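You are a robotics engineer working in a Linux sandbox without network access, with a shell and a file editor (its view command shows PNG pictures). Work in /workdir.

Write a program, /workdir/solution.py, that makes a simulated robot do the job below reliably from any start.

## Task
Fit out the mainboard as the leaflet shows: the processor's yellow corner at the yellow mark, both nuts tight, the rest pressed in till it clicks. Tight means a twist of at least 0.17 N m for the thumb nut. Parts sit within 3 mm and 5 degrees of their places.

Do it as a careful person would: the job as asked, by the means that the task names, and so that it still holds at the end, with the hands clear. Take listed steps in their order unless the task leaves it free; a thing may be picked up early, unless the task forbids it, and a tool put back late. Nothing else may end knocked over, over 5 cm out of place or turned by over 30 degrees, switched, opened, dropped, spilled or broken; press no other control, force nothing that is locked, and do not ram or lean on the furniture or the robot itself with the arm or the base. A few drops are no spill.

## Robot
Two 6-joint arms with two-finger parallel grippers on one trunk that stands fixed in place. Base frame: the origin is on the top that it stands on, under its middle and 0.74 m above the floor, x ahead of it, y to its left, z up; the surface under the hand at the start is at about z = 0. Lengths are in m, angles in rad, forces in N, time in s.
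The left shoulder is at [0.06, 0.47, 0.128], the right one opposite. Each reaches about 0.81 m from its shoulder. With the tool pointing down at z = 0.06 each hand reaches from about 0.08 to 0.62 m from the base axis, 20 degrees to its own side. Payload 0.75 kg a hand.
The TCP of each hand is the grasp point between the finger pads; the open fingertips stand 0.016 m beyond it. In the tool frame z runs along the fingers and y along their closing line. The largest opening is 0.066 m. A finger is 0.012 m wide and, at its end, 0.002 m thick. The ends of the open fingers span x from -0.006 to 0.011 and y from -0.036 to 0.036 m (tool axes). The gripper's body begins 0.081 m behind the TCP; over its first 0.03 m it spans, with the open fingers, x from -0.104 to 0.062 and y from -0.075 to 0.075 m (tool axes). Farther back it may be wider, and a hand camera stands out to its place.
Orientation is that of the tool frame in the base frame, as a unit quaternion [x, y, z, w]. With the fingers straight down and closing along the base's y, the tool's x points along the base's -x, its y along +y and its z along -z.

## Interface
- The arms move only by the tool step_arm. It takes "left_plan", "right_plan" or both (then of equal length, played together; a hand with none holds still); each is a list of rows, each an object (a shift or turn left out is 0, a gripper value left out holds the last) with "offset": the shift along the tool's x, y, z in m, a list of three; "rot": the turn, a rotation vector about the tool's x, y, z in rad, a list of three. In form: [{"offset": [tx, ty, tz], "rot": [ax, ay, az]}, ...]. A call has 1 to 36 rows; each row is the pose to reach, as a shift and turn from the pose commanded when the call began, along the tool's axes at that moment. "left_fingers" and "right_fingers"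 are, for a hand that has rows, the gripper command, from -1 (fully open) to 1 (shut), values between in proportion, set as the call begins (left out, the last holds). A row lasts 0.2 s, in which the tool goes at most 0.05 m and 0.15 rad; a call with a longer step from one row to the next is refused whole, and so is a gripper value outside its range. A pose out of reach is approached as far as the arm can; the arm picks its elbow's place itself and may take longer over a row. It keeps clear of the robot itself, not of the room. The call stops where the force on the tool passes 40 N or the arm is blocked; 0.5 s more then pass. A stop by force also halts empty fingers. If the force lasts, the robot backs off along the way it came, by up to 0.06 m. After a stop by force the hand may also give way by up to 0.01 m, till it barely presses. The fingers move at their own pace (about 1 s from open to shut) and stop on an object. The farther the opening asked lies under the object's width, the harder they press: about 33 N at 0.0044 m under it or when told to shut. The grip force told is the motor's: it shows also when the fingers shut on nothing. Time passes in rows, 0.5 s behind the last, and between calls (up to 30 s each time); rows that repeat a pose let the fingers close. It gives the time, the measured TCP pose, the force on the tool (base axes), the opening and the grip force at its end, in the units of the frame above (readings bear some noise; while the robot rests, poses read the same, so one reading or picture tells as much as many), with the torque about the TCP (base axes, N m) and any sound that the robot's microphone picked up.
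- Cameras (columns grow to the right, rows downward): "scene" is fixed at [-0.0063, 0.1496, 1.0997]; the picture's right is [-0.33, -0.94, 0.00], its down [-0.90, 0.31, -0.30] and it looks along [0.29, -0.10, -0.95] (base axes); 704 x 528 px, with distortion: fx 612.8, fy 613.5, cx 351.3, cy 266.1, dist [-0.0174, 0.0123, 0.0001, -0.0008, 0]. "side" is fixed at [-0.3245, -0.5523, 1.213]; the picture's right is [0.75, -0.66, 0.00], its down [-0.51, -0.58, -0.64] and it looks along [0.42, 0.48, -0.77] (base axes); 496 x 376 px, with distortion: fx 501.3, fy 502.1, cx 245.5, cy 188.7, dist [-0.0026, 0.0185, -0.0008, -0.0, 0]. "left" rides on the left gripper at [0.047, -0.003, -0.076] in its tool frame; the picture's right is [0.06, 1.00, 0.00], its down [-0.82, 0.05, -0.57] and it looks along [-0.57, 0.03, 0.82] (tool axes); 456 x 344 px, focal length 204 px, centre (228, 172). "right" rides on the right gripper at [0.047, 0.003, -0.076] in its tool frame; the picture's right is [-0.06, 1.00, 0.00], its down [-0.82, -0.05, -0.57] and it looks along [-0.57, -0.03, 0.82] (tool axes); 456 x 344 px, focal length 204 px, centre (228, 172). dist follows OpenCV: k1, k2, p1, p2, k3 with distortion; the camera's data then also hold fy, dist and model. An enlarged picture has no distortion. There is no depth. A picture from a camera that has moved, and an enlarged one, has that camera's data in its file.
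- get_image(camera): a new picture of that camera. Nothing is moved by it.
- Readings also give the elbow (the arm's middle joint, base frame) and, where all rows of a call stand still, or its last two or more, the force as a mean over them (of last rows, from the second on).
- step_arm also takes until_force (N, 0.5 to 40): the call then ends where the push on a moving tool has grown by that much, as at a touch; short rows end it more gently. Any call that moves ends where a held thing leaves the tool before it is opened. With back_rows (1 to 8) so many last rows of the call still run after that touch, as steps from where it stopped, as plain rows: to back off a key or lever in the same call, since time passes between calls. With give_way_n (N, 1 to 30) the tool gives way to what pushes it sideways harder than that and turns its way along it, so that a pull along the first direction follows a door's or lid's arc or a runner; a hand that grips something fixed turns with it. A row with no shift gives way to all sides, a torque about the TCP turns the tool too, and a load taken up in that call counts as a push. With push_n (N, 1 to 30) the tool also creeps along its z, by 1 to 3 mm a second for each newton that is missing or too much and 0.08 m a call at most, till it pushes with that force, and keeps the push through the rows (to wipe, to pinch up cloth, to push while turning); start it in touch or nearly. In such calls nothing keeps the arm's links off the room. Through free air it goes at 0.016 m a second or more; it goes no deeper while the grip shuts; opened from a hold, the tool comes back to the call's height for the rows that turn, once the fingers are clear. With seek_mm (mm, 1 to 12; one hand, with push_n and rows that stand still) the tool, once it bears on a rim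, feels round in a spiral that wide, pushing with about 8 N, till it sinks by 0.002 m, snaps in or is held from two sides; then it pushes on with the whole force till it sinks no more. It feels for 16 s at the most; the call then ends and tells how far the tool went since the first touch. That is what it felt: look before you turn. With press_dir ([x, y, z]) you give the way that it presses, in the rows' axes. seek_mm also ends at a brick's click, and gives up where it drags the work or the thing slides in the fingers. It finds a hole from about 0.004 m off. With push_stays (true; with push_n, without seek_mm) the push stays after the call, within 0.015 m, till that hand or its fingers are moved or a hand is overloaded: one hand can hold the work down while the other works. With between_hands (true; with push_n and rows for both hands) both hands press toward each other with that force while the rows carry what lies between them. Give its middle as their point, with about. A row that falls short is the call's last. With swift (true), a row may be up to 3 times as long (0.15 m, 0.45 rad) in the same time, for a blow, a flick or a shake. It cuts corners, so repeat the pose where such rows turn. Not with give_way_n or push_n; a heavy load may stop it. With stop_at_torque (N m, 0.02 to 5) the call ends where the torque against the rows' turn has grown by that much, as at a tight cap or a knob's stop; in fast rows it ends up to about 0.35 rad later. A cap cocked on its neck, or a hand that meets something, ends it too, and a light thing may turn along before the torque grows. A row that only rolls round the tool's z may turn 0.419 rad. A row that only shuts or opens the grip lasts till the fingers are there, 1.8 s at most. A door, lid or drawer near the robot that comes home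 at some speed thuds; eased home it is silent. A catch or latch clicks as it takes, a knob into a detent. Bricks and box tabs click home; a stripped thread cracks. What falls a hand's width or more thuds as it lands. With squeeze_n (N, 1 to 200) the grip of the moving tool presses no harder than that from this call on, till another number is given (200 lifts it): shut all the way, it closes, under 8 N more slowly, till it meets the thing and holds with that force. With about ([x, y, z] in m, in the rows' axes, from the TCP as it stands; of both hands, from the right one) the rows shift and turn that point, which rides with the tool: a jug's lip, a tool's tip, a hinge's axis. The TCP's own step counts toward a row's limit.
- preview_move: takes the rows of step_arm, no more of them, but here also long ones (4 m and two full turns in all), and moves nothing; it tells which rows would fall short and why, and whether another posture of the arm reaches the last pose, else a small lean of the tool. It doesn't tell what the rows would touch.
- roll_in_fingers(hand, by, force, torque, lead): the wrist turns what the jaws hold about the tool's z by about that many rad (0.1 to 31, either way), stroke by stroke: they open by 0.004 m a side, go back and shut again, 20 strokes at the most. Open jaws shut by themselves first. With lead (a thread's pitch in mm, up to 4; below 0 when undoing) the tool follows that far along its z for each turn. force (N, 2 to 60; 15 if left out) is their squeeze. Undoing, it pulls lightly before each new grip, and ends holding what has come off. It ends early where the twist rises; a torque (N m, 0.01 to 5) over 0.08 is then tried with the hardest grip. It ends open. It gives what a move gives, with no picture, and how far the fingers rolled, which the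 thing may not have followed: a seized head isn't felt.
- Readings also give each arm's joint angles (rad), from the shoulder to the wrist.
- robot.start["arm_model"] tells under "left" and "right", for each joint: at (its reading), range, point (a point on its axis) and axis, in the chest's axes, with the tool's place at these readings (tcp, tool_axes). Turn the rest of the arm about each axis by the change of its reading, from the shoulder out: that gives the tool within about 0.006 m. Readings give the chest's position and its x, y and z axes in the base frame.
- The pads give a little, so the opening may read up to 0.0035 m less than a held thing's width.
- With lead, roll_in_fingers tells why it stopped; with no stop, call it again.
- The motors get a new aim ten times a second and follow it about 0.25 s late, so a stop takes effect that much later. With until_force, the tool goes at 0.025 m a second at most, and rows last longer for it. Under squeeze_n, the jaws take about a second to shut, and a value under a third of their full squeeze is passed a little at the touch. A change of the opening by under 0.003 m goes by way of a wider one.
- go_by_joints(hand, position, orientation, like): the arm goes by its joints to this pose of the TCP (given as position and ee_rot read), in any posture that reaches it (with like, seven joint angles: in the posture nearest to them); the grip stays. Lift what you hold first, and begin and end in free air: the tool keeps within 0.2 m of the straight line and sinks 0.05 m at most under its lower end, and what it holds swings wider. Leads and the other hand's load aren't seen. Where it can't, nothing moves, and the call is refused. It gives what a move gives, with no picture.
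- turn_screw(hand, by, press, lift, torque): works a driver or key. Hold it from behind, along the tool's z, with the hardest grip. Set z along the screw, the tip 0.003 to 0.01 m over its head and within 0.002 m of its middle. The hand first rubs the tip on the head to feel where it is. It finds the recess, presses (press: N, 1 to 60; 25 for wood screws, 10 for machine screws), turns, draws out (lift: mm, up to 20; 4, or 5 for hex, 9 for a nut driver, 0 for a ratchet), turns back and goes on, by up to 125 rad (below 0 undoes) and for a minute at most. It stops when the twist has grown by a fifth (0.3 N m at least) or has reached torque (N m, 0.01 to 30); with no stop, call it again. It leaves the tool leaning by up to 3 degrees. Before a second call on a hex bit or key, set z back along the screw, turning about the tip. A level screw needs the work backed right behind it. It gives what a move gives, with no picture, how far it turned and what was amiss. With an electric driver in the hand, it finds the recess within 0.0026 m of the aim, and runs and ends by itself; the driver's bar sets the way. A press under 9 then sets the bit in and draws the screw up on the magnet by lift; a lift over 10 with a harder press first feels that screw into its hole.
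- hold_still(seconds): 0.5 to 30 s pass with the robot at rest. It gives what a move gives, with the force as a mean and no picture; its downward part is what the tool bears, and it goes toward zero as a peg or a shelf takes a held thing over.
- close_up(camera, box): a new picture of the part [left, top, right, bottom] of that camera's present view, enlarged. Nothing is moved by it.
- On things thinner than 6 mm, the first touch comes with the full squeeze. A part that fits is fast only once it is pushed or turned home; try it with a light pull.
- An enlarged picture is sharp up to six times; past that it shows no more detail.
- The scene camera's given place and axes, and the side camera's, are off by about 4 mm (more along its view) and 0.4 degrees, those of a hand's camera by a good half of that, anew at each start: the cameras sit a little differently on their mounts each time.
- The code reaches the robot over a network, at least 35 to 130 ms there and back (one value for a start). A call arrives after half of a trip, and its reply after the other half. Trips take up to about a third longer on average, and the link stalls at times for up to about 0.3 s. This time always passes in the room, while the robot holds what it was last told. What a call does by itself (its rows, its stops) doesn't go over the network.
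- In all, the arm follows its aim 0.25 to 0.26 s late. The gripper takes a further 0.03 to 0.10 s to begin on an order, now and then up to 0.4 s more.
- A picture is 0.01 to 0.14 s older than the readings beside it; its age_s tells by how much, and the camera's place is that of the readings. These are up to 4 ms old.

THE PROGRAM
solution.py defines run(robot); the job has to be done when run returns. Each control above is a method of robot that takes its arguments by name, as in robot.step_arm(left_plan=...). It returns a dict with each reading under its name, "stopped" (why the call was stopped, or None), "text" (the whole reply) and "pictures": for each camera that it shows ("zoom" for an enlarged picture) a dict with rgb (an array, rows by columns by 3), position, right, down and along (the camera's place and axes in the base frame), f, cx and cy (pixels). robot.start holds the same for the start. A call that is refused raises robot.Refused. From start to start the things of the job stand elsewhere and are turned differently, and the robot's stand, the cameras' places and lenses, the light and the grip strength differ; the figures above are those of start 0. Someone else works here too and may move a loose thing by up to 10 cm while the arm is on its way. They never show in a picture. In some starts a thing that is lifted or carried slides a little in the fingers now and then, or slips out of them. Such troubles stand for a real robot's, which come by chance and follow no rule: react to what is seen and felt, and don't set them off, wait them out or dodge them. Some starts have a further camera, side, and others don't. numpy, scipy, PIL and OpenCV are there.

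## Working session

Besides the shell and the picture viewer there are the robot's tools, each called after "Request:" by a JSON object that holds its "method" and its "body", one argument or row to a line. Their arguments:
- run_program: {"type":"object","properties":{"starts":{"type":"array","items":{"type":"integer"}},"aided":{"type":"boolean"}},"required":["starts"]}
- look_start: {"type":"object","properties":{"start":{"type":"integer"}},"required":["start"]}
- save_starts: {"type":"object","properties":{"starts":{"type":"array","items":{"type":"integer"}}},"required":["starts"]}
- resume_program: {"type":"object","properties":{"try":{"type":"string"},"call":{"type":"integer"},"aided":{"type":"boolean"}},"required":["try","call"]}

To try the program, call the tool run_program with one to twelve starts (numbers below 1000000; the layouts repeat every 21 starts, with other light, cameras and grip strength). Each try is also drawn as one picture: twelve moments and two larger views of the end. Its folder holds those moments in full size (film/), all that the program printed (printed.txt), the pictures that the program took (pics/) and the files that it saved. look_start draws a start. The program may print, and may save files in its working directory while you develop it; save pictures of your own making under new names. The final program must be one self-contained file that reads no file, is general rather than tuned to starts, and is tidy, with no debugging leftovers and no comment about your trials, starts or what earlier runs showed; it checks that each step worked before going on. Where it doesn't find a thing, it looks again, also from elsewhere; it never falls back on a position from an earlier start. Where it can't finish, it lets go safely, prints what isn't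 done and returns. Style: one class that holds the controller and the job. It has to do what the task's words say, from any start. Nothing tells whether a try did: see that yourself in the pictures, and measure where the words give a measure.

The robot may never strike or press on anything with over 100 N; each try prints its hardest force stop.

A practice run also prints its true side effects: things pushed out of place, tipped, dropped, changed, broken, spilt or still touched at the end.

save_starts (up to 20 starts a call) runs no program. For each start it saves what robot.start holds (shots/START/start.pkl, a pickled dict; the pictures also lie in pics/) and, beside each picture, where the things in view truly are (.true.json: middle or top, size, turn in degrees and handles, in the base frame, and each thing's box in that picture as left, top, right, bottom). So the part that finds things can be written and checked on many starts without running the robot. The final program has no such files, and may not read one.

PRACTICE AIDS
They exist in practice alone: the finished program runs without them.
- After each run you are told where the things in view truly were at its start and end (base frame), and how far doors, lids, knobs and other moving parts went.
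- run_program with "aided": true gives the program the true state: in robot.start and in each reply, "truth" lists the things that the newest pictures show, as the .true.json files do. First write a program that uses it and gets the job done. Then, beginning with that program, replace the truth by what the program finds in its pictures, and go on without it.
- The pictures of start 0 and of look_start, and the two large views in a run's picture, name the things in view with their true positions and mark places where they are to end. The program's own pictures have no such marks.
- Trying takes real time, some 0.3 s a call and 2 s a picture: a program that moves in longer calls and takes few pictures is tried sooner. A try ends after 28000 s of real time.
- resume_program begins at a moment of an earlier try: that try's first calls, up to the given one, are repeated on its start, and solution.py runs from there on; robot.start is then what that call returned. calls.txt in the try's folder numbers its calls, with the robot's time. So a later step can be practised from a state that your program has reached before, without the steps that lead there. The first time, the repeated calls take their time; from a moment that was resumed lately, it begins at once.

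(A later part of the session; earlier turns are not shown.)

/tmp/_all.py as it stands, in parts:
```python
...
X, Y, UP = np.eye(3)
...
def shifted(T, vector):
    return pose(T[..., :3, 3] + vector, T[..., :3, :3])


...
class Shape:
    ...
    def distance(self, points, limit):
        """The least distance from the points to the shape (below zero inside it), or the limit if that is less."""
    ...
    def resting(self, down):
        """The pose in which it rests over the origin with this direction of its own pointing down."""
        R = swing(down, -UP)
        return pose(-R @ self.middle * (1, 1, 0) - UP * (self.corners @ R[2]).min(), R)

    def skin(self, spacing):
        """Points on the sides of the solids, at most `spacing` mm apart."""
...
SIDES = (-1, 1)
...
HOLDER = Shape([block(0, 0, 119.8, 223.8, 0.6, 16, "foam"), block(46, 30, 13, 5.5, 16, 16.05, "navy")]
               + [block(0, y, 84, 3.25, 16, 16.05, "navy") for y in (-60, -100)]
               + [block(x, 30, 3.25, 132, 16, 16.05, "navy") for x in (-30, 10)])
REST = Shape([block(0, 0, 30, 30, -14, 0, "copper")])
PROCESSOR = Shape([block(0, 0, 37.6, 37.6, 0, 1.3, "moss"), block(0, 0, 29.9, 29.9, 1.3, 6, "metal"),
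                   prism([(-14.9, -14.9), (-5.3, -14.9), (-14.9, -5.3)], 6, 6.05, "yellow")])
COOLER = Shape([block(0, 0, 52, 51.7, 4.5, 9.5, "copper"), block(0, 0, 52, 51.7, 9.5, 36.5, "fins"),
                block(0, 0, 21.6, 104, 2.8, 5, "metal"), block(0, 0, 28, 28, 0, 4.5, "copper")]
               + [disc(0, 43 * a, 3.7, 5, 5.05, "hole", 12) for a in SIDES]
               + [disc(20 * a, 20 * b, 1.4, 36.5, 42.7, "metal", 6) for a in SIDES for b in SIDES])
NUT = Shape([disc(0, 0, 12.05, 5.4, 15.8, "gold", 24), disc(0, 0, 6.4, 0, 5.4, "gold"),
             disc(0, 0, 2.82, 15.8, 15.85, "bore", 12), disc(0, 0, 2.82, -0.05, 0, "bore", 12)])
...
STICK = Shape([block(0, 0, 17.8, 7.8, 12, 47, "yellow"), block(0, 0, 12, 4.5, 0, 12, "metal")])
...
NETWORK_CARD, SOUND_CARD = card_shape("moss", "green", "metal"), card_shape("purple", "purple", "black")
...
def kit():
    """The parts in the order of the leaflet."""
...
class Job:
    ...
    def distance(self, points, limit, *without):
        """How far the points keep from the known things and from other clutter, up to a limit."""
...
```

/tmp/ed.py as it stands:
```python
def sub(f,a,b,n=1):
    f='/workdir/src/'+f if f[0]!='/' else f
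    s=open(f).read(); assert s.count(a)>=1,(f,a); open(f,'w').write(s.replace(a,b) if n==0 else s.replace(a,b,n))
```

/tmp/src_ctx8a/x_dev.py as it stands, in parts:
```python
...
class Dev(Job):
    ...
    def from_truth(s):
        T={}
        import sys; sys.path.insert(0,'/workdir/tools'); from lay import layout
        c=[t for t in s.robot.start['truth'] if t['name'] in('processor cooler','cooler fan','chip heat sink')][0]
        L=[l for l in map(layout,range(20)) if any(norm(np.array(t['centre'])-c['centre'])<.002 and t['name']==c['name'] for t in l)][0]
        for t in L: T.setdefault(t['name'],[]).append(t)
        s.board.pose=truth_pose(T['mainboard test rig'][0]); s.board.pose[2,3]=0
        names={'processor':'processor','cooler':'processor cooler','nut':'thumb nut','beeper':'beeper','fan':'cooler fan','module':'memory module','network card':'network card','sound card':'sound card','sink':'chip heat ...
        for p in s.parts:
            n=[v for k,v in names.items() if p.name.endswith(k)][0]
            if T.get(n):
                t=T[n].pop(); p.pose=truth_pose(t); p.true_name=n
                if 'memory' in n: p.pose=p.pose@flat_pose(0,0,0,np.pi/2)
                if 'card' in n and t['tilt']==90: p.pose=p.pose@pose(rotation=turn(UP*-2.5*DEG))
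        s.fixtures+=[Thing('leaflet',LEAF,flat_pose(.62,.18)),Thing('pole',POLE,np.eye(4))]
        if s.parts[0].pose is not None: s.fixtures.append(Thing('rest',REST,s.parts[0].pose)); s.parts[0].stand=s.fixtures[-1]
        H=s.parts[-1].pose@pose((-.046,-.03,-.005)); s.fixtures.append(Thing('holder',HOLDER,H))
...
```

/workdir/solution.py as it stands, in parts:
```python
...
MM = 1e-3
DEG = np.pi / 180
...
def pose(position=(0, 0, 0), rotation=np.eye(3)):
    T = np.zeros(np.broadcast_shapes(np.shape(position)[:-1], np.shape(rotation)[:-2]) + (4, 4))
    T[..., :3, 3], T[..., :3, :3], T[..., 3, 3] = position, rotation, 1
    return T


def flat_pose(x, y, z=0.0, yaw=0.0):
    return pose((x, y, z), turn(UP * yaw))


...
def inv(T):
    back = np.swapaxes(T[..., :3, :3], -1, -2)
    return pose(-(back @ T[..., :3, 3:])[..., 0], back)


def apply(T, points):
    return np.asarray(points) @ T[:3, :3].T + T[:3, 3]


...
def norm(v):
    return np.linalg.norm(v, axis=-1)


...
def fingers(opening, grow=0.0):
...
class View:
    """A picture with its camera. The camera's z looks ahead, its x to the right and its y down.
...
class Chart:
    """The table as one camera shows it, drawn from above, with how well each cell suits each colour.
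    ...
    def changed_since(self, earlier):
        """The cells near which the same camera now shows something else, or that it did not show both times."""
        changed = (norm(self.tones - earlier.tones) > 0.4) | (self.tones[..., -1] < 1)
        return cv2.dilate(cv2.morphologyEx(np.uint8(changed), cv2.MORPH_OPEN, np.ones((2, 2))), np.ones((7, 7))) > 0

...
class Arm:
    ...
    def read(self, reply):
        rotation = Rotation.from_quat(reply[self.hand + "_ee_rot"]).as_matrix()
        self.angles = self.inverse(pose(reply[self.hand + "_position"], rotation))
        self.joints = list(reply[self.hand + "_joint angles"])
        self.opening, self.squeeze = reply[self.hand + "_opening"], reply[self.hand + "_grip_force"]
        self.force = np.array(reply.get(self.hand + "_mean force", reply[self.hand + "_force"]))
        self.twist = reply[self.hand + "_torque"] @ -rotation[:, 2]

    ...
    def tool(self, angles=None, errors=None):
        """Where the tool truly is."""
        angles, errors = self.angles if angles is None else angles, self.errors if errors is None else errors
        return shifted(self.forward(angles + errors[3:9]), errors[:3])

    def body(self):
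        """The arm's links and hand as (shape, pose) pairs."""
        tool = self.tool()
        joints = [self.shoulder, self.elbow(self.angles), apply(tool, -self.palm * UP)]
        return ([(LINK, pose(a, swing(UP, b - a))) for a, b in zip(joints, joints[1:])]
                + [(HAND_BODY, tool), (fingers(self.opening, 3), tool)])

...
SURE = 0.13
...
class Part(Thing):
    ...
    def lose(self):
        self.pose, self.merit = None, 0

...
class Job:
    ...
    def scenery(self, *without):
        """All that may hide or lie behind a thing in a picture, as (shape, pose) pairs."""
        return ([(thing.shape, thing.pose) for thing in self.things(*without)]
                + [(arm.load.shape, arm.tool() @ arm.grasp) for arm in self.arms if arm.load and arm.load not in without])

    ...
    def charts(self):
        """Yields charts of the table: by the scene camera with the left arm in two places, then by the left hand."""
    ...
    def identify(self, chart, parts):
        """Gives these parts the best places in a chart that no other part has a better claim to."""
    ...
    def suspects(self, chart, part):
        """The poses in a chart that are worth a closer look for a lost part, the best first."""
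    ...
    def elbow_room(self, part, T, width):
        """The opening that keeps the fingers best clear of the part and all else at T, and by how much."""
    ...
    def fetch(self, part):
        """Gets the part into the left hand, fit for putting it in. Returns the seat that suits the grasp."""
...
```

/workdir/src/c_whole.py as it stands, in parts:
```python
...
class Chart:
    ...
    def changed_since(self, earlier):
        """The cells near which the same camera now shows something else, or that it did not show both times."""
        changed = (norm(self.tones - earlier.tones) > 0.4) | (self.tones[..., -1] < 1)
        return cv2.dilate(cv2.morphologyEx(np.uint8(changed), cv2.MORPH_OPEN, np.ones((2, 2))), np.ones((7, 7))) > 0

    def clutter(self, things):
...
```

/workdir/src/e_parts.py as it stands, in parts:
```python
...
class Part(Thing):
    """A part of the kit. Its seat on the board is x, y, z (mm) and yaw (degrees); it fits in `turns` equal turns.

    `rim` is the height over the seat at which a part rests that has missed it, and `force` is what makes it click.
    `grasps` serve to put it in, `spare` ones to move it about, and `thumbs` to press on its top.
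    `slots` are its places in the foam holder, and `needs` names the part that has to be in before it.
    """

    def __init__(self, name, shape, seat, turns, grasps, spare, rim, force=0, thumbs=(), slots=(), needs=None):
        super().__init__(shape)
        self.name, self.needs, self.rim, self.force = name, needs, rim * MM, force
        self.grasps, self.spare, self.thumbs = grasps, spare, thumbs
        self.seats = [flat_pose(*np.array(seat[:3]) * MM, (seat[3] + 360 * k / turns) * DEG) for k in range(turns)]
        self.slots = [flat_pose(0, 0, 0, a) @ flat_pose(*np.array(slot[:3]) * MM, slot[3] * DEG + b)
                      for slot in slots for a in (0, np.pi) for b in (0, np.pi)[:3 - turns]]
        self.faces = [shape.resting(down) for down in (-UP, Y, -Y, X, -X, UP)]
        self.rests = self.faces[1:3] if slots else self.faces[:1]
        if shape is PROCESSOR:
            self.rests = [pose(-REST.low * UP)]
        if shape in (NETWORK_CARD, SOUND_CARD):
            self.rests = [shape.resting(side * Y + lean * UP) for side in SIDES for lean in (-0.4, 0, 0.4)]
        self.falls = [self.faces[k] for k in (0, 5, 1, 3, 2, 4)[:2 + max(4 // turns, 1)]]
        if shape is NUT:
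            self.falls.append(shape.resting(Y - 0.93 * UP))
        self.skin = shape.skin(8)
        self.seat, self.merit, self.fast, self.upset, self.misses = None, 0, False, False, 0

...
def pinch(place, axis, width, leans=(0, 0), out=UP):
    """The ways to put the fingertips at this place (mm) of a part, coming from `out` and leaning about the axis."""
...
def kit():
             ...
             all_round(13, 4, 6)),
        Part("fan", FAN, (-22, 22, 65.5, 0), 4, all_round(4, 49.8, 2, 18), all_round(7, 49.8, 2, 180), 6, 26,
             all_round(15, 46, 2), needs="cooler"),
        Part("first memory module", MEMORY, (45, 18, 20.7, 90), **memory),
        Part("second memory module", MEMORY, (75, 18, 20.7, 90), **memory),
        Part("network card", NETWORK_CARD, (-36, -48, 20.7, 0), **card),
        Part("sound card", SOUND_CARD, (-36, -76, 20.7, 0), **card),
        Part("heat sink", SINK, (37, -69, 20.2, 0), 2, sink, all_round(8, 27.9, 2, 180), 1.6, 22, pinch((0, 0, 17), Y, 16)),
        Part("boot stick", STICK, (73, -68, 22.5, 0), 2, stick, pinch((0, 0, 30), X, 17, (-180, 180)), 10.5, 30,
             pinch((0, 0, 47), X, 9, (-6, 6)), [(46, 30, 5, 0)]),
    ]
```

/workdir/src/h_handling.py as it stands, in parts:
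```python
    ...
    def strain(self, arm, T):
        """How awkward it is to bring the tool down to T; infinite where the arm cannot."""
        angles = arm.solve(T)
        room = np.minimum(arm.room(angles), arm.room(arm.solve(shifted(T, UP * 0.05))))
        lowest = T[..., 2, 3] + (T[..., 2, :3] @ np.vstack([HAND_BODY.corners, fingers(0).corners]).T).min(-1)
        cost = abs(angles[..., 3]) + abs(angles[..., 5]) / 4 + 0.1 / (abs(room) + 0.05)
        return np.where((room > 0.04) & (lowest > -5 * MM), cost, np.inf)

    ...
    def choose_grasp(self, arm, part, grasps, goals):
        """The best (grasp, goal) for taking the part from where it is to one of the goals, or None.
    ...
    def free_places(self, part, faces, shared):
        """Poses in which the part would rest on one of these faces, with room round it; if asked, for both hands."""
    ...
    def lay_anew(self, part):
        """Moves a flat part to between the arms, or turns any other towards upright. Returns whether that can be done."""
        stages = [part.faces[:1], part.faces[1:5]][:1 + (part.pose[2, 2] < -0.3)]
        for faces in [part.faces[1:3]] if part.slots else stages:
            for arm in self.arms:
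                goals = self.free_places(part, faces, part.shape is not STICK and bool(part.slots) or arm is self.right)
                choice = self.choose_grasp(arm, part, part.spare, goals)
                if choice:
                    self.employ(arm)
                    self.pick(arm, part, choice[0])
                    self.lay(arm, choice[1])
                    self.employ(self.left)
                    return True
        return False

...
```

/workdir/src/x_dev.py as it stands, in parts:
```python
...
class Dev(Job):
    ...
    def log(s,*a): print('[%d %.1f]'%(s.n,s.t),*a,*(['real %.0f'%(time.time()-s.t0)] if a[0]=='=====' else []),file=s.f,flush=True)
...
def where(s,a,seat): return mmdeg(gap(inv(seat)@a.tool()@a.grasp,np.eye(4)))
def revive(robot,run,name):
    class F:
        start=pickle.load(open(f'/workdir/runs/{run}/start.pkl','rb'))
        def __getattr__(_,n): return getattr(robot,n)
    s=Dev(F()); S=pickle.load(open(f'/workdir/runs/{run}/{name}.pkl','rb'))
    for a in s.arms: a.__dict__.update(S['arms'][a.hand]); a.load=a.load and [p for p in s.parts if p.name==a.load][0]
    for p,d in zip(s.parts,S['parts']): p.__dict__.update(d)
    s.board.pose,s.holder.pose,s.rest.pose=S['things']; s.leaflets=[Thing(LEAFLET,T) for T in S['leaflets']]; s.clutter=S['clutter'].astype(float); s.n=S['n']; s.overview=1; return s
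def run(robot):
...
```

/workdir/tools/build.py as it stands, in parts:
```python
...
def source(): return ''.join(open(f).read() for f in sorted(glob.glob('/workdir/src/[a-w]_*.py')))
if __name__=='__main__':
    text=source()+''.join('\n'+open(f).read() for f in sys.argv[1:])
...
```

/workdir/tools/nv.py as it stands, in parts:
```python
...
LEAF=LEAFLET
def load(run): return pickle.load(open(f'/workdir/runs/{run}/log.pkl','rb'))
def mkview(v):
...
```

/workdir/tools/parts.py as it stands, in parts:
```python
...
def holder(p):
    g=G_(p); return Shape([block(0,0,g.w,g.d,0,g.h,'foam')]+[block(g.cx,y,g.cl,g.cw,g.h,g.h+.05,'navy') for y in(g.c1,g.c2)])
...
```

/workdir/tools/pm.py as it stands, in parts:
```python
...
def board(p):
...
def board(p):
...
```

```bash
cd /workdir; python3 tools/build.py src/x_dev.py; cat > /tmp/t4.py <<'E'
import sys,pickle,glob,os; sys.path.insert(0,'/workdir')
from solution import *
os.chdir('/tmp')
TN={'nut':'thumb nut','fan':'cooler fan','module':'memory module','cooler':'processor cooler','stick':'boot stick','beeper':'beeper','sink':'chip heat sink','processor':'processor'}
def mkview(v):
    w=View.__new__(View); w.blinds=[]; w.rgb=cv2.imdecode(v[0],1).astype(np.float32); w.size=np.array(w.rgb.shape[1::-1]); w.f,w.centre,w.pose=v[1:4]; return w
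class R: pass
def mkchart(s,k):
    s.left.angles,s.right.angles=k[3:5]; V=[mkview(v) for v in k[2]]
    for v in V: v.blinds=s.left.body()+s.right.body() if k[1]=='scene' else [(fingers(s.left.opening,1.5),s.left.tool())]
    return Chart(V)
def one(run):
    out=[]; K=pickle.load(open(f'/workdir/runs/{run}/charts.pkl','rb')); L=pickle.load(open(f'/workdir/runs/{run}/log.pkl','rb'))
    names=sorted((os.path.basename(f)[:-4] for f in glob.glob(f'/workdir/runs/{run}/*1.pkl')),key=lambda n:pickle.load(open(f'/workdir/runs/{run}/{n}.pkl','rb'))['n'])
    s=revive(R(),run,names[0]); first=mkchart(s,K[0]); s.rest.pose=None
    for p in s.parts: p.lose(); p.upset=False
    for _ in range(2): s.identify(first,[p for p in s.parts if p.merit<SURE])
    laid=s.scenery(s.board,s.holder); ims=[]
    for name in names:
        s=revive(R(),run,name); s.log=lambda *a:None; p=[p for p in s.parts if p.name.replace(' ','_')+'1'==name][0]; p.lose(); p.upset=True
        ks=[k for k in K if s.n-40<k[0]<s.n and k[1]=='scene']; k=ks[-1]; s.first_sight,s.laid_out=first,laid
        rig=L['truth']['mainboard test rig'][-1][1]; W=s.board.pose@inv(flat_pose(*rig['centre'][:2],0,rig['yaw']*DEG))
        tr=[apply(W,np.array(t['centre'])) for n,t in L['truth'][TN.get(p.name.split()[-1],p.name)] if k[0]-3<=n<=s.n]
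        s.overview=c=mkchart(s,k); t0=time.time()
        box=[]; s.log=lambda *a:box.append(a)
        F=s.suspects(c,p); E=[min([norm((apply(T,p.shape.middle)-t)[:2]) for t in tr] or [9]) for T in F]
        out.append('%s %s: %s  %.0fs'%(run[-2:],p.name,' '.join('%s%s'%(b.split()[0],'*' if e<.015 else '(%.0f)'%(e*1e3)) for b,e in zip(box[-1][1:],E)),time.time()-t0))
        ims.append(np.uint8(np.clip(np.exp(c.tones[...,3]),0,255)[...,None]*np.where(c.changed_since(first)[...,None],(1,1,1),(.5,.5,.8))))
    cv2.imwrite(f'/tmp/ch_{run}.png',np.hstack(ims[:4]))
    return '\n'.join(out)
import multiprocessing as mp
with mp.Pool(2) as p: print('\n'.join(p.map(one,['040_start1','040_start3','040_start5','040_start11'],1)))
E
time OMP_NUM_THREADS=1 python3 /tmp/t4.py; python3 -c "
import cv2,numpy as np
cv2.imwrite('/tmp/a.png',np.vstack([cv2.imread('/tmp/ch_040_start%d.png'%i) for i in (3,5)]))"
```

```text
2053 lines
t1 first nut: 0.87* 0.83* 0.18* 0.10* 0.09*  2s
t1 boot stick: 0.62* 0.11* 0.10*  5s
t1 beeper: 0.61* 0.12* 0.10(356) 0.08(397) 0.08(328)  2s
t1 heat sink: 0.25*  5s
t1 first memory module: 0.49* 0.49* 0.15(51) 0.12(48) 0.12(48)  14s
t1 second memory module: 0.33* 0.29* 0.18* 0.08(54)  16s
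t1 processor: 0.31(296) 0.22(16) 0.22(282) 0.22(17) 0.20(21)  8s
t1 second nut: 0.49* 0.39*  3s
t1 fan: 0.45* 0.23(233) 0.21(212) 0.11(202)  3s
t1 sound card: 0.51* 0.51*  20s
t1 cooler: 0.42*  8s
t3 beeper: 0.14* 0.14(15)  1s
t3 first memory module: 0.60* 0.60* 0.29(48) 0.13(53) 0.13(53)  17s
t3 boot stick: 0.47* 0.29* 0.19* 0.13*  5s
t3 first nut: 0.67* 0.55* 0.21* 0.17* 0.10(167)  2s
t3 heat sink: 0.41* 0.14* 0.09*  5s
t3 second nut: 0.79* 0.43* 0.21* 0.13* 0.10(295)  2s
t3 second memory module: 0.25* 0.20(36) 0.11(52) 0.10(67) 0.10(67)  15s
t3 processor: 0.45* 0.37* 0.15(17)  9s
t3 fan: 0.43* 0.42* 0.24(391) 0.19(435) 0.13(508)  4s
t3 sound card: 0.68* 0.68* 0.11(35) 0.10(44)  22s
t5 first nut: 0.75* 0.74*  2s
t5 beeper: 0.58* 0.58* 0.08*  1s
t5 heat sink: 0.44* 0.09*  4s
t5 boot stick: 0.46* 0.46* 0.38* 0.22(18) 0.20(485)  4s
t5 second nut: 0.19* 0.10(132) 0.10(129)  2s
t5 second memory module: 0.42* 0.42* 0.11(54)  15s
t5 fan: 0.43* 0.43* 0.28(520) 0.24(562) 0.13(23)  3s
t5 processor: 0.25(20) 0.23(16) 0.22(20) 0.10*  7s
t5 sound card: 0.13* 0.10(19)  16s
t5 cooler: 0.16*  6s
t5 network card: 0.14* 0.14*  24s
11 first nut: 0.53* 0.19* 0.08*  2s
11 heat sink: 0.35*  4s
11 first memory module: 0.35* 0.20* 0.09(17)  16s
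11 boot stick: 0.55* 0.17* 0.13(172) 0.12(16) 0.09*  5s
11 beeper: 0.54* 0.54* 0.16(355) 0.08(357)  1s
11 second memory module: 0.34* 0.34* 0.15*  12s
11 fan: 0.46* 0.46* 0.11(440)  2s
11 second nut: 0.71* 0.66* 0.51* 0.35* 0.19*  2s
11 processor:   7s
11 cooler: 0.24*  8s
11 sound card: 0.67* 0.67* 0.12(36)  22s
11 network card: 0.65* 0.65* 0.11(39)  22s
real	5m8.031s
user	9m20.645s
sys	0m11.133s
```

View /tmp/a.png

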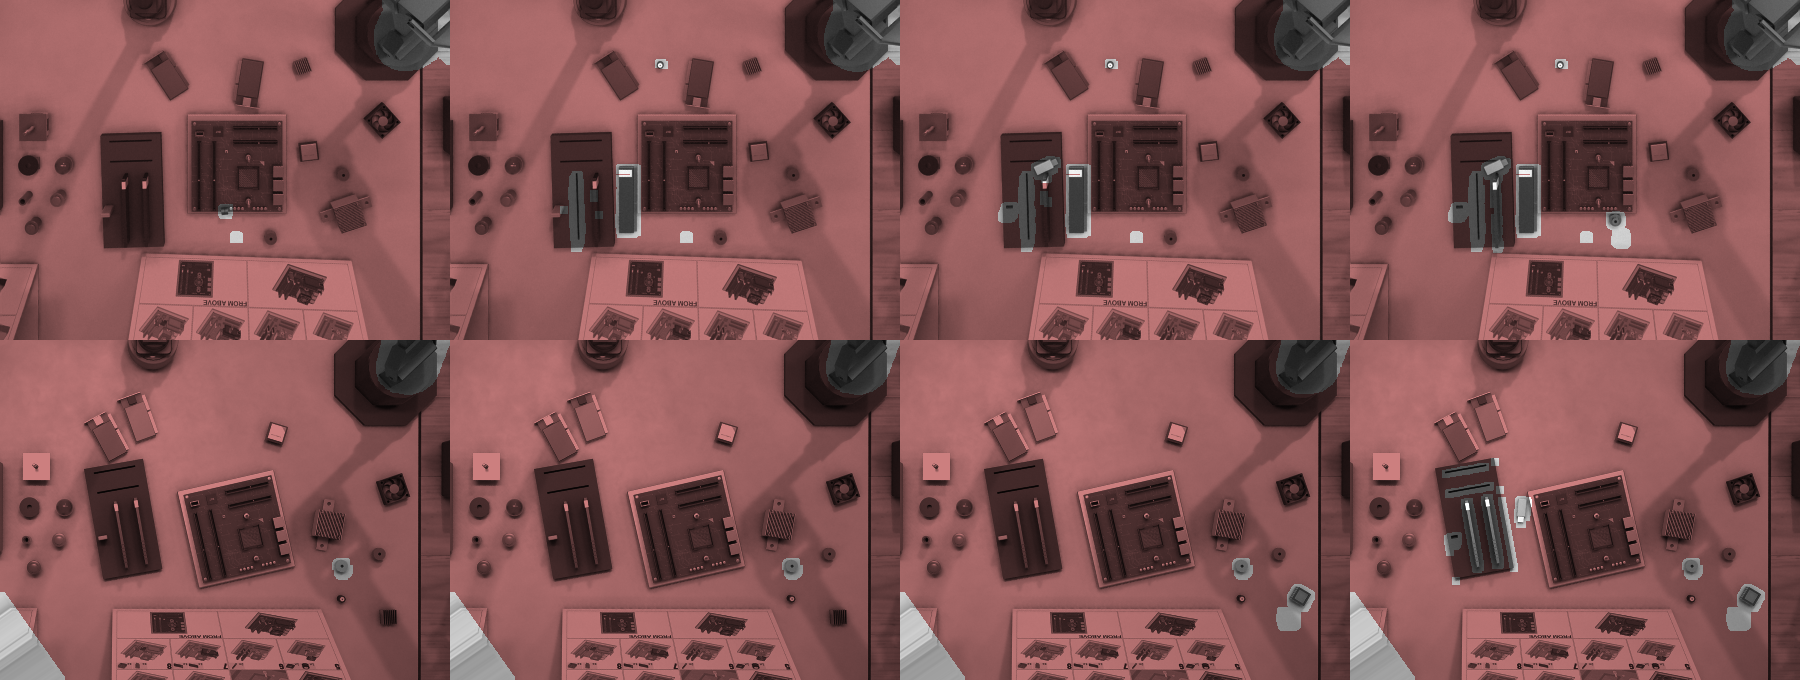

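```bash
cd /workdir; python3 - <<'E'
exec(open('/tmp/ed.py').read())
sub('c_whole.py','''        return cv2.dilate(cv2.morphologyEx(np.uint8(changed), cv2.MORPH_OPEN, np.ones((2, 2))), np.ones((7, 7))) > 0
''','''        changed = cv2.morphologyEx(np.uint8(changed), cv2.MORPH_OPEN, np.ones((2, 2)))
        return cv2.erode(cv2.dilate(changed, np.ones((23, 23))), np.ones((15, 15))) > 0
''')
E
python3 tools/build.py src/x_dev.py; cat > /tmp/t5.py <<'E'
import sys,pickle,glob,os; sys.path.insert(0,'/workdir')
from solution import *
os.chdir('/tmp')
class R: pass
class Done(Exception): pass
def tilt(T): return '%.0f'%(np.arccos(np.clip(T[2,2],-1,1))/DEG)
def plan(s,p):
    steps=[]; s.log=lambda *a:None; s.employ=lambda a:None; s.find=lambda p:None; s.setbacks=1; p.upset=True
    s.travel=s.line=s.settle=s.check_hold=s.grip=s.park=lambda *a,**k:None
    def take(arm,part,g,*a):
        steps.append('%s(lean %.0f clear %.1f)'%(arm.hand[0],np.arccos(-(part.pose@g.tool)[2,2])/DEG,s.elbow_room(part,part.pose@g.tool,g.width)[1]/MM))
    s.take=take; s.take_over=lambda *a:steps.append('over')
    for a in s.arms: a.grasp=np.eye(4)
    def lay(arm,goal): p.pose=goal; steps.append('lay'+tilt(goal))
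    s.lay=lay; old=s.shove
    def shove(part):
        r=old(part); steps.append('shove' if r else 'noshove'); return r
    s.shove=shove
    for k in range(4):
        try: s.fetch(p); return 'OK '+' '.join(steps)
        except Trouble as t: s.setbacks+=1; steps.append('T')
    return 'FAIL '+' '.join(steps)
def one(run):
    out=[]
    for f in sorted(glob.glob(f'/workdir/runs/{run}/*1.pkl')):
        name=os.path.basename(f)[:-4]; s=revive(R(),run,name); p=[p for p in s.parts if p.name.replace(' ','_')+'1'==name][0]
        if p.pose is None: continue
        if s.rest.pose is None and s.parts[0].pose[2,3]<.008: pass
        t0=time.time(); head='%s %s tilt %s at %s'%(run[-2:],p.name,tilt(p.pose),np.round(apply(p.pose,p.shape.middle)*1e3)); r=plan(s,p)
        if not(r.startswith('OK l(') and r.count('(')==1 and 'shove' not in r and float(r.split('clear ')[1][:-1])>2): out.append('%s: %s %.0fs'%(head,r,time.time()-t0))
    return '\n'.join(out)
if __name__=='__main__':
    import multiprocessing as mp
    with mp.Pool(2) as p: print('\n'.join(p.map(one,['040_start1','040_start3','040_start5','040_start11'],1)))
E
time OMP_NUM_THREADS=1 python3 /tmp/t5.py
```

```text
2054 lines
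t1 beeper tilt 90 at [341. 303.   6.]: OK shove T l(lean 36 clear 8.0) lay0 l(lean 0 clear 8.0) 4s
t1 cooler tilt 179 at [466. 292.  20.]: FAIL l(lean 30 clear 7.0) lay90 noshove T noshove T noshove T noshove T 5s
t1 first memory module tilt 102 at [370.  62.   6.]: OK l(lean 12 clear 1.2) lay90 r(lean 0 clear 8.0) over 1s
t1 heat sink tilt 89 at [207.  73.  15.]: OK noshove l(lean 47 clear -2.0) 1s
t1 second nut tilt 81 at [507. 187.   5.]: FAIL shove noshove T noshove T noshove T noshove T 6s
t1 sound card tilt 90 at [180. 137.   7.]: OK shove T r(lean 8 clear 8.0) over 2s
t3 beeper tilt 89 at [414. 150.  27.]: OK l(lean 35 clear 2.2) lay0 l(lean 6 clear 8.0) 3s
t3 boot stick tilt 91 at [327.  -5.  21.]: OK shove T l(lean 23 clear 8.0) lay90 l(lean 6 clear 8.0) lay90 l(lean 6 clear 8.0) lay90 l(lean 6 clear 8.0) lay90 T l(lean 6 clear 8.0) lay90 l(lean 36 clear 8.0) 5s
t3 first memory module tilt 91 at [402.  55.   2.]: OK noshove r(lean 18 clear -3.2) over 0s
t3 first nut tilt 179 at [440. 231.   8.]: OK shove T l(lean 36 clear 6.0) lay90 l(lean 60 clear 6.6) lay0 l(lean 0 clear 8.0) 9s
t3 processor tilt 140 at [301. 277.  11.]: FAIL noshove T noshove T noshove T noshove T 5s
t3 second memory module tilt 91 at [303.  99.  34.]: OK l(lean 4 clear 4.7) lay90 r(lean 6 clear 8.0) over 1s
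t3 sound card tilt 89 at [149.  36.   7.]: OK r(lean 2 clear 8.0) over 0s
t5 boot stick tilt 88 at [342.  43.   2.]: OK shove T l(lean 34 clear 6.0) 2s
t5 heat sink tilt 0 at [513. 501.   8.]: OK noshove l(lean 0 clear -2.0) 2s
t5 network card tilt 90 at [186. -81.   4.]: OK r(lean 4 clear 8.0) over 0s
t5 second memory module tilt 114 at [438.  38.  10.]: OK l(lean 24 clear 4.0) lay90 r(lean 0 clear 7.4) over 2s
t5 second nut tilt 110 at [404. 237.  32.]: OK l(lean 8 clear 4.0) lay90 l(lean 30 clear 8.0) lay0 l(lean 0 clear 8.0) 6s
t5 sound card tilt 90 at [112. -20.   6.]: OK noshove r(lean 4 clear -2.0) over 1s
11 boot stick tilt 89 at [471.  44.   8.]: FAIL noshove T noshove T noshove T noshove T 2s
11 first nut tilt 176 at [376. 400.  14.]: OK l(lean 44 clear 0.8) lay90 l(lean 36 clear 8.0) lay0 l(lean 0 clear 8.0) 5s
11 heat sink tilt 0 at [478. 206.   8.]: OK noshove l(lean 0 clear -2.0) 2s
11 network card tilt 90 at [187. -15.   6.]: OK r(lean 4 clear 8.0) over 0s
11 processor tilt 141 at [324. 103.  32.]: FAIL noshove T noshove T noshove T noshove T 6s
11 second memory module tilt 97 at [439. 220.  26.]: OK l(lean 10 clear 7.4) lay90 r(lean 0 clear 8.0) over 1s
11 second nut tilt 48 at [375. 399.  10.]: OK l(lean 37 clear 0.8) 0s
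11 sound card tilt 78 at [ 294. -147.   13.]: OK r(lean 17 clear 2.7) over 0s
real	0m50.784s
user	1m29.862s
sys	0m0.228s
```

```bash
cd /workdir; python3 - <<'E'
exec(open('/tmp/ed.py').read())
sub('h_handling.py','''        stages = [part.faces[:1], part.faces[1:5]][:1 + (part.pose[2, 2] < -0.3)]
        for faces in [part.faces[1:3]] if part.slots else stages:
''','''        by_top = np.array([grasp.tool for grasp in part.spare + part.grasps if grasp.tool[2, 2] < -0.65])
        for faces in (part.faces[1:3],) if part.slots else (part.faces[:1], part.faces[1 + 2 * (part.shape is COOLER):5]):
''')
sub('h_handling.py','''                choice = self.choose_grasp(arm, part, part.spare, goals)
''','''                if part.shape is STICK or not part.slots:
                    goals = [T for T in goals if self.strain(self.left, T @ by_top).min() < 1.5]
                choice = self.choose_grasp(arm, part, part.spare, goals)
''')
E
python3 tools/build.py src/x_dev.py; cat > /tmp/t6.py <<'E'
exec(open('/tmp/t5.py').read().split("def one(")[0])
def one(a):
    run,k,seed=a; rs=np.random.RandomState(seed); p=kit()[k]
    s=revive(R(),run,p.name.replace(' ','_')+'0'); p=s.parts[k]; src=p.pose[:3,3]; dst=(s.board.pose@p.seats[0])[:3,3]
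    if k>7: src=np.array((.25,0,0)) if rs.rand()<.5 else src
    faces=p.falls if k in(2,4,5,10) else [p.faces[1],p.faces[2]] if k in(6,8) else [p.faces[1],p.faces[1],p.faces[3]] if k==11 else [p.faces[0],p.faces[3]] if k==1 else p.faces[:1]
    f=faces[rs.randint(len(faces))]
    for _ in range(300):
        c=src+(dst-src)*rs.rand()+rs.randn(3)*.045; T=flat_pose(c[0],c[1],0,rs.uniform(0,6.3))@f
        if p.slots and s.holder.pose is not None and np.all(abs(apply(inv(s.holder.pose),c*(1,1,0))[:2])<HOLDER.high[:2]-.01): T=shifted(T,UP*.016)
        p.pose=T
        if s.distance(apply(T,p.skin)+UP*.001,.01,p)>0: break
    head='%s %s tilt %s at %s'%(run[-2:],p.name,tilt(p.pose),np.round(apply(p.pose,p.shape.middle)*1e3)); t0=time.time(); r=plan(s,p)
    return (k,r,head,time.time()-t0)
if __name__=='__main__':
    import multiprocessing as mp
    J=[(run,k,100*i+k+1000*j) for i,run in enumerate(('038_start0','038_start10','038_start8','039_start19','039_start16')) for k in (0,1,2,4,5,6,8,10,11) for j in range(3)]
    with mp.Pool(2) as p: Rr=p.map(one,J,1)
    for k,r,h,t in Rr:
        if r.startswith('FAIL') or r.count('lay')>2 or 'clear -' in r: print(h,r.replace('noshove T noshove T noshove T noshove T','NOWAY'),'%.0fs'%t)
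    print(len(Rr),'fail',sum(r[1].startswith('FAIL') for r in Rr),'shoves',sum(' shove' in r[1] for r in Rr),'max t %.0f'%max(r[3] for r in Rr))
E
time OMP_NUM_THREADS=1 python3 /tmp/t6.py
```

```text
2056 lines
t0 fan tilt 180 at [148. 215.   7.] OK l(lean 30 clear 7.1) lay90 l(lean 6 clear 8.0) lay90 l(lean 42 clear 8.0) lay0 l(lean 0 clear 8.0) 7s
t0 fan tilt 180 at [145. 359.   7.] OK l(lean 30 clear 8.0) lay90 l(lean 6 clear 8.0) lay90 l(lean 36 clear 8.0) lay0 l(lean 0 clear 8.0) 6s
10 boot stick tilt 90 at [208.  70.   9.] FAIL shove NOWAY 5s
t8 boot stick tilt 90 at [298.  39.   4.] OK noshove l(lean 36 clear -1.2) 1s
19 heat sink tilt 90 at [239.  42.  14.] OK shove T noshove l(lean 54 clear -1.8) 2s
19 boot stick tilt 90 at [258. -26.  25.] FAIL shove NOWAY 4s
16 boot stick tilt 90 at [ 360. -134.    9.] FAIL NOWAY 3s
135 fail 3 shoves 13 max t 10<string>:11: RuntimeWarning: invalid value encountered in arccos
<string>:11: RuntimeWarning: invalid value encountered in arccos

real	2m5.289s
user	4m4.762s
sys	0m0.495s
```

```bash
cd /workdir; python3 - <<'E'
exec(open('/tmp/ed.py').read())
s=open('src/h_handling.py').read()
a=s.index('        by_top = np.array('); b=s.index('                choice = self.choose_grasp(arm, part, part.spare, goals)')
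s=s[:a]+'''        by_top = np.array([grasp.tool for grasp in part.spare + part.grasps if grasp.tool[2, 2] < -0.65])
        for faces in part.stages:
            for arm in self.arms:
                goals = self.free_places(part, faces, part.flat or arm is self.right)
                goals = [T for T in goals if part.flat or self.strain(self.left, T @ by_top).min() < 1.5]
'''+s[b:]
open('src/h_handling.py','w').write(s)
s=open('src/e_parts.py').read()
a=s.index('        self.faces = [shape.resting'); b=s.index('        self.skin = shape.skin(8)')
s=s[:a]+'''        self.flat = bool(slots) and shape is not STICK
        self.faces = [shape.resting(down) for down in (-UP, Y, -Y, X, -X, UP)]
        self.falls = [self.faces[k] for k in (0, 5, 1, 3, 2, 4)[:2 + max(4 // turns, 1)]]
        self.rests, self.stages = self.faces[:1], [self.faces[:1], self.faces[3:5]]
        if slots:
            self.rests, self.stages = self.faces[1:3], [self.faces[1:3] if self.flat else self.faces[1:5]]
        elif shape is not COOLER:
            self.stages[1] = self.faces[1:5]
        if shape is PROCESSOR:
            self.rests = [pose(-REST.low * UP)]
        if shape in (NETWORK_CARD, SOUND_CARD):
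            self.rests = [shape.resting(side * Y + lean * UP) for side in SIDES for lean in (-0.4, 0, 0.4)]
        if shape is NUT:
            self.falls.append(shape.resting(Y - 0.93 * UP))
'''+s[b:]
s=s.replace('''stick, pinch((0, 0, 30), X, 17, (-180, 180)), 10.5, 30,
''','''stick,
             pinch((0, 0, 30), X, 17, (-180, 180)) + pinch((0, 0, 30), Y, 7.2, (-180, 180)), 10.5, 30,
''')
s=s.replace('''    `slots` are its places in the foam holder, and `needs` names the part that has to be in before it.
''','''    `slots` are its places in the foam holder, and `needs` names the part that has to be in before it.
    It is laid out on one of its `rests` and may end up on one of its `falls`; to get a better grasp it is set
    down on a face of its first stage, or failing that of the next.
''')
open('src/e_parts.py','w').write(s)
E
python3 tools/build.py src/x_dev.py; sed -i 's/for k in (0,1,2,4,5,6,8,10,11) for j in range(3)/for k in (11,10,2) for j in range(8)/' /tmp/t6.py; OMP_NUM_THREADS=1 python3 /tmp/t6.py 2>/dev/null; (bash /tmp/sum.sh 12 13 14 > /tmp/s1.txt &) ; bash /tmp/sum.sh 17 18 1; sleep 3; cat /tmp/s1.txt
```

```text
2063 lines
t0 boot stick tilt 90 at [197.  30.   4.] OK noshove l(lean 48 clear -1.9) 0s
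10 boot stick tilt 90 at [208.  70.   9.] FAIL l(lean 6 clear 8.0) lay90 l(lean 12 clear 8.0) lay90 l(lean 42 clear 8.0) lay90 l(lean 42 clear 8.0) lay90 T l(lean 0 clear 8.0) lay90 l(lean 6 clear 8.0) lay90 l(lean 12 clear 8.0) lay90 l(lean 12 clear 8.0) lay90 T l(lean 24 clear 8.0) lay90 l(lean 24 clear 8.0) lay90 l(lean 18 clear 8.0) lay90 l(lean 18 clear 6.1) lay90 T l(lean 18 clear 6.1) lay90 l(lean 12 clear 8.0) lay90 l(lean 6 clear 8.0) lay90 l(lean 12 clear 8.0) lay90 T 15s
10 boot stick tilt 90 at [221. -23.   9.] FAIL l(lean 6 clear 8.0) lay90 l(lean 12 clear 8.0) lay90 l(lean 18 clear 8.0) lay90 l(lean 12 clear 8.0) lay90 T l(lean 18 clear 8.0) lay90 l(lean 12 clear 8.0) lay90 l(lean 18 clear 8.0) lay90 l(lean 18 clear 6.1) lay90 T l(lean 18 clear 6.1) lay90 l(lean 18 clear 6.1) lay90 l(lean 18 clear 8.0) lay90 l(lean 24 clear 8.0) lay90 T l(lean 24 clear 8.0) lay90 l(lean 18 clear 8.0) lay90 l(lean 0 clear 8.0) lay90 l(lean 18 clear 8.0) lay90 T 17s
10 boot stick tilt 90 at [384. -43.  25.] OK r(lean 12 clear 7.9) lay90 noshove l(lean 60 clear -1.4) 2s
t8 boot stick tilt 90 at [298.  39.   4.] OK noshove l(lean 36 clear -1.2) 1s
t8 boot stick tilt 90 at [366.  41.   4.] OK noshove l(lean 36 clear -0.7) 0s
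19 heat sink tilt 90 at [239.  42.  14.] OK shove T noshove l(lean 54 clear -1.8) 3s
16 boot stick tilt 90 at [ 360. -134.    9.] OK noshove r(lean 12 clear -0.3) lay90 l(lean 0 clear 8.0) lay90 l(lean 48 clear 8.0) 5s
120 fail 2 shoves 11 max t 17
The mainboard is fitted out.;mock 17 sim 601 s, cpu 13 s;

The mainboard is fitted out.;mock 18 sim 607 s, cpu 12 s;

The mainboard is fitted out.;mock 1 sim 615 s, cpu 11 s;

The mainboard is fitted out.;mock 12 sim 733 s, cpu 15 s;

      1  TROUBLE it does not go in
The mainboard is fitted out.;mock 13 sim 715 s, cpu 14 s;

      1  TROUBLE it does not go in
```

```bash
cd /workdir && cat /tmp/s1.txt | tail -20 && python3 tools/build.py src/x_dev.py && wc solution.py && cat src/x_dev.py && cat tools/build.py
```

```text
The mainboard is fitted out.;mock 12 sim 733 s, cpu 15 s;

      1  TROUBLE it does not go in
The mainboard is fitted out.;mock 13 sim 715 s, cpu 14 s;

      1  TROUBLE it does not go in
The mainboard is fitted out.;mock 14 sim 649 s, cpu 13 s;

2063 lines
  2063  14105 115756 solution.py
import pickle, time, os, traceback
np.set_printoptions(precision=2,suppress=True,linewidth=220)
class Dev(Job):
    def __init__(s,robot):
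        super().__init__(robot); s.f=open('log.txt','w'); s.notes=[]; s.n=0; s.t=robot.start['time']; s.calls=[]; s.truth={}; s.t0=time.time()
    def log(s,*a): print('[%d %.1f]'%(s.n,s.t),*a,*(['real %.0f'%(time.time()-s.t0)] if a[0]=='=====' else []),file=s.f,flush=True)
    def call(s,control,**k):
        s.n+=1; r=super().call(control,**k); s.t=r.get('time',s.t)
        for t in r.get('truth') or []: s.truth.setdefault(t['name'],[]).append((s.n,t))
        if control=='close_up':
            if 'heard' in r['text']: s.log('IMAGE heard',r['text'][-200:])
            return r
        s.calls.append((s.n,control,{a:b for a,b in k.items() if 'plan' not in a},s.left.aim.copy(),s.left.angles.copy(),s.left.force,r['text']))
        extra=[l for l in r['text'].splitlines() if not l.startswith(('left_','right_','time','chest','truth','left joints allow','right joints allow','stops so far'))]
        if extra or r['stopped']: s.log('  reply',control,r['stopped'],'|',' '.join(extra)[:400])
        return r
    def note(s,what,arm,views,fit,others):
        s.notes.append(dict(n=s.n,what=what,hand=arm and arm.hand,views=[(cv2.imencode('.jpg',np.clip(v.rgb,0,255).astype(np.uint8),[1,97,cv2.IMWRITE_JPEG_SAMPLING_FACTOR,0x111111])[1],v.f,v.centre,v.pose.copy()) for v in views],pose=fit.pose,score=fit.score,
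            others=[([k for k,v in globals().items() if v is sh] or [sh.solids],T) for sh,T in list(others)+views[0].blinds],tool=arm and arm.tool(),angles=arm and arm.angles,opening=arm and arm.opening))
        s.log('fit',len(s.notes)-1,what,'score %.2f count %d'%(fit.score,fit.count))
    def keep(s,part,what,view,others,found):
        m,T=max(found,key=lambda f:f[0]); F=type('F',(),dict(pose=T,score=m,count=0)); s.note(what+' '+part.name,s.left,[view],F,others); s.notes[-1]['guess']=part.pose
        s.log('  ',what,' '.join('%.2f'%f[0] for f in found),'mid',apply(T,part.shape.middle)*1e3,'tilt %.0f'%(np.arccos(np.clip(T[2,2],-1,1))/DEG))
    def save(s,part):
        if "MOCK" in globals(): return
        arms={a.hand:dict({k:v for k,v in a.__dict__.items() if k not in('lens','load')},load=a.load and a.load.name) for a in s.arms}
        parts=[{k:getattr(p,k) for k in('pose','seat','seats','merit','fast','upset')} for p in s.parts]
        pickle.dump(dict(arms=arms,parts=parts,n=s.n,things=[t.pose for t in(s.board,s.holder,s.rest)],leaflets=[t.pose for t in s.leaflets],clutter=s.clutter.astype(np.float16)),open('%s%d.pkl'%(part.name.replace(' ','_'),s.setbacks),'wb'))
        s.dump()
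    def dump(s):
        if "MOCK" not in globals(): pickle.dump(dict(notes=s.notes,calls=s.calls,truth=s.truth),open('log.pkl','wb'))
def mmdeg(g): return g/np.r_[[MM]*3,[DEG]*3]
def where(s,a,seat): return mmdeg(gap(inv(seat)@a.tool()@a.grasp,np.eye(4)))
def revive(robot,run,name):
    class F:
        start=pickle.load(open(f'/workdir/runs/{run}/start.pkl','rb'))
        def __getattr__(_,n): return getattr(robot,n)
    s=Dev(F()); S=pickle.load(open(f'/workdir/runs/{run}/{name}.pkl','rb'))
    for a in s.arms: a.__dict__.update(S['arms'][a.hand]); a.load=a.load and [p for p in s.parts if p.name==a.load][0]
    for p,d in zip(s.parts,S['parts']): p.__dict__.update(d)
    s.board.pose,s.holder.pose,s.rest.pose=S['things']; s.leaflets=[Thing(LEAFLET,T) for T in S['leaflets']]; s.clutter=S['clutter'].astype(float); s.n=S['n']; s.overview=1; return s
def run(robot):
    if 'RESUME' in globals(): s=revive(robot,*RESUME)
    else:
        if "MOCK" not in globals(): pickle.dump(dict(robot.start),open('start.pkl','wb'))
        s=Dev(robot)
    try: experiment(s) if 'experiment' in globals() else s.work()
    except Exception: s.log(traceback.format_exc()); print("CRASH")
    s.log('END real %.0f cpu %.0f'%(time.time()-s.t0,time.process_time())); s.dump()
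"""build.py [dev file ...]: concatenates src/[a-w]_*.py (+ dev files) into solution.py"""
import glob, sys
def source(): return ''.join(open(f).read() for f in sorted(glob.glob('/workdir/src/[a-w]_*.py')))
if __name__=='__main__':
    text=source()+''.join('\n'+open(f).read() for f in sys.argv[1:])
    compile(text,'solution.py','exec'); open('/workdir/solution.py','w').write(text); print(len(text.splitlines()),'lines')
```

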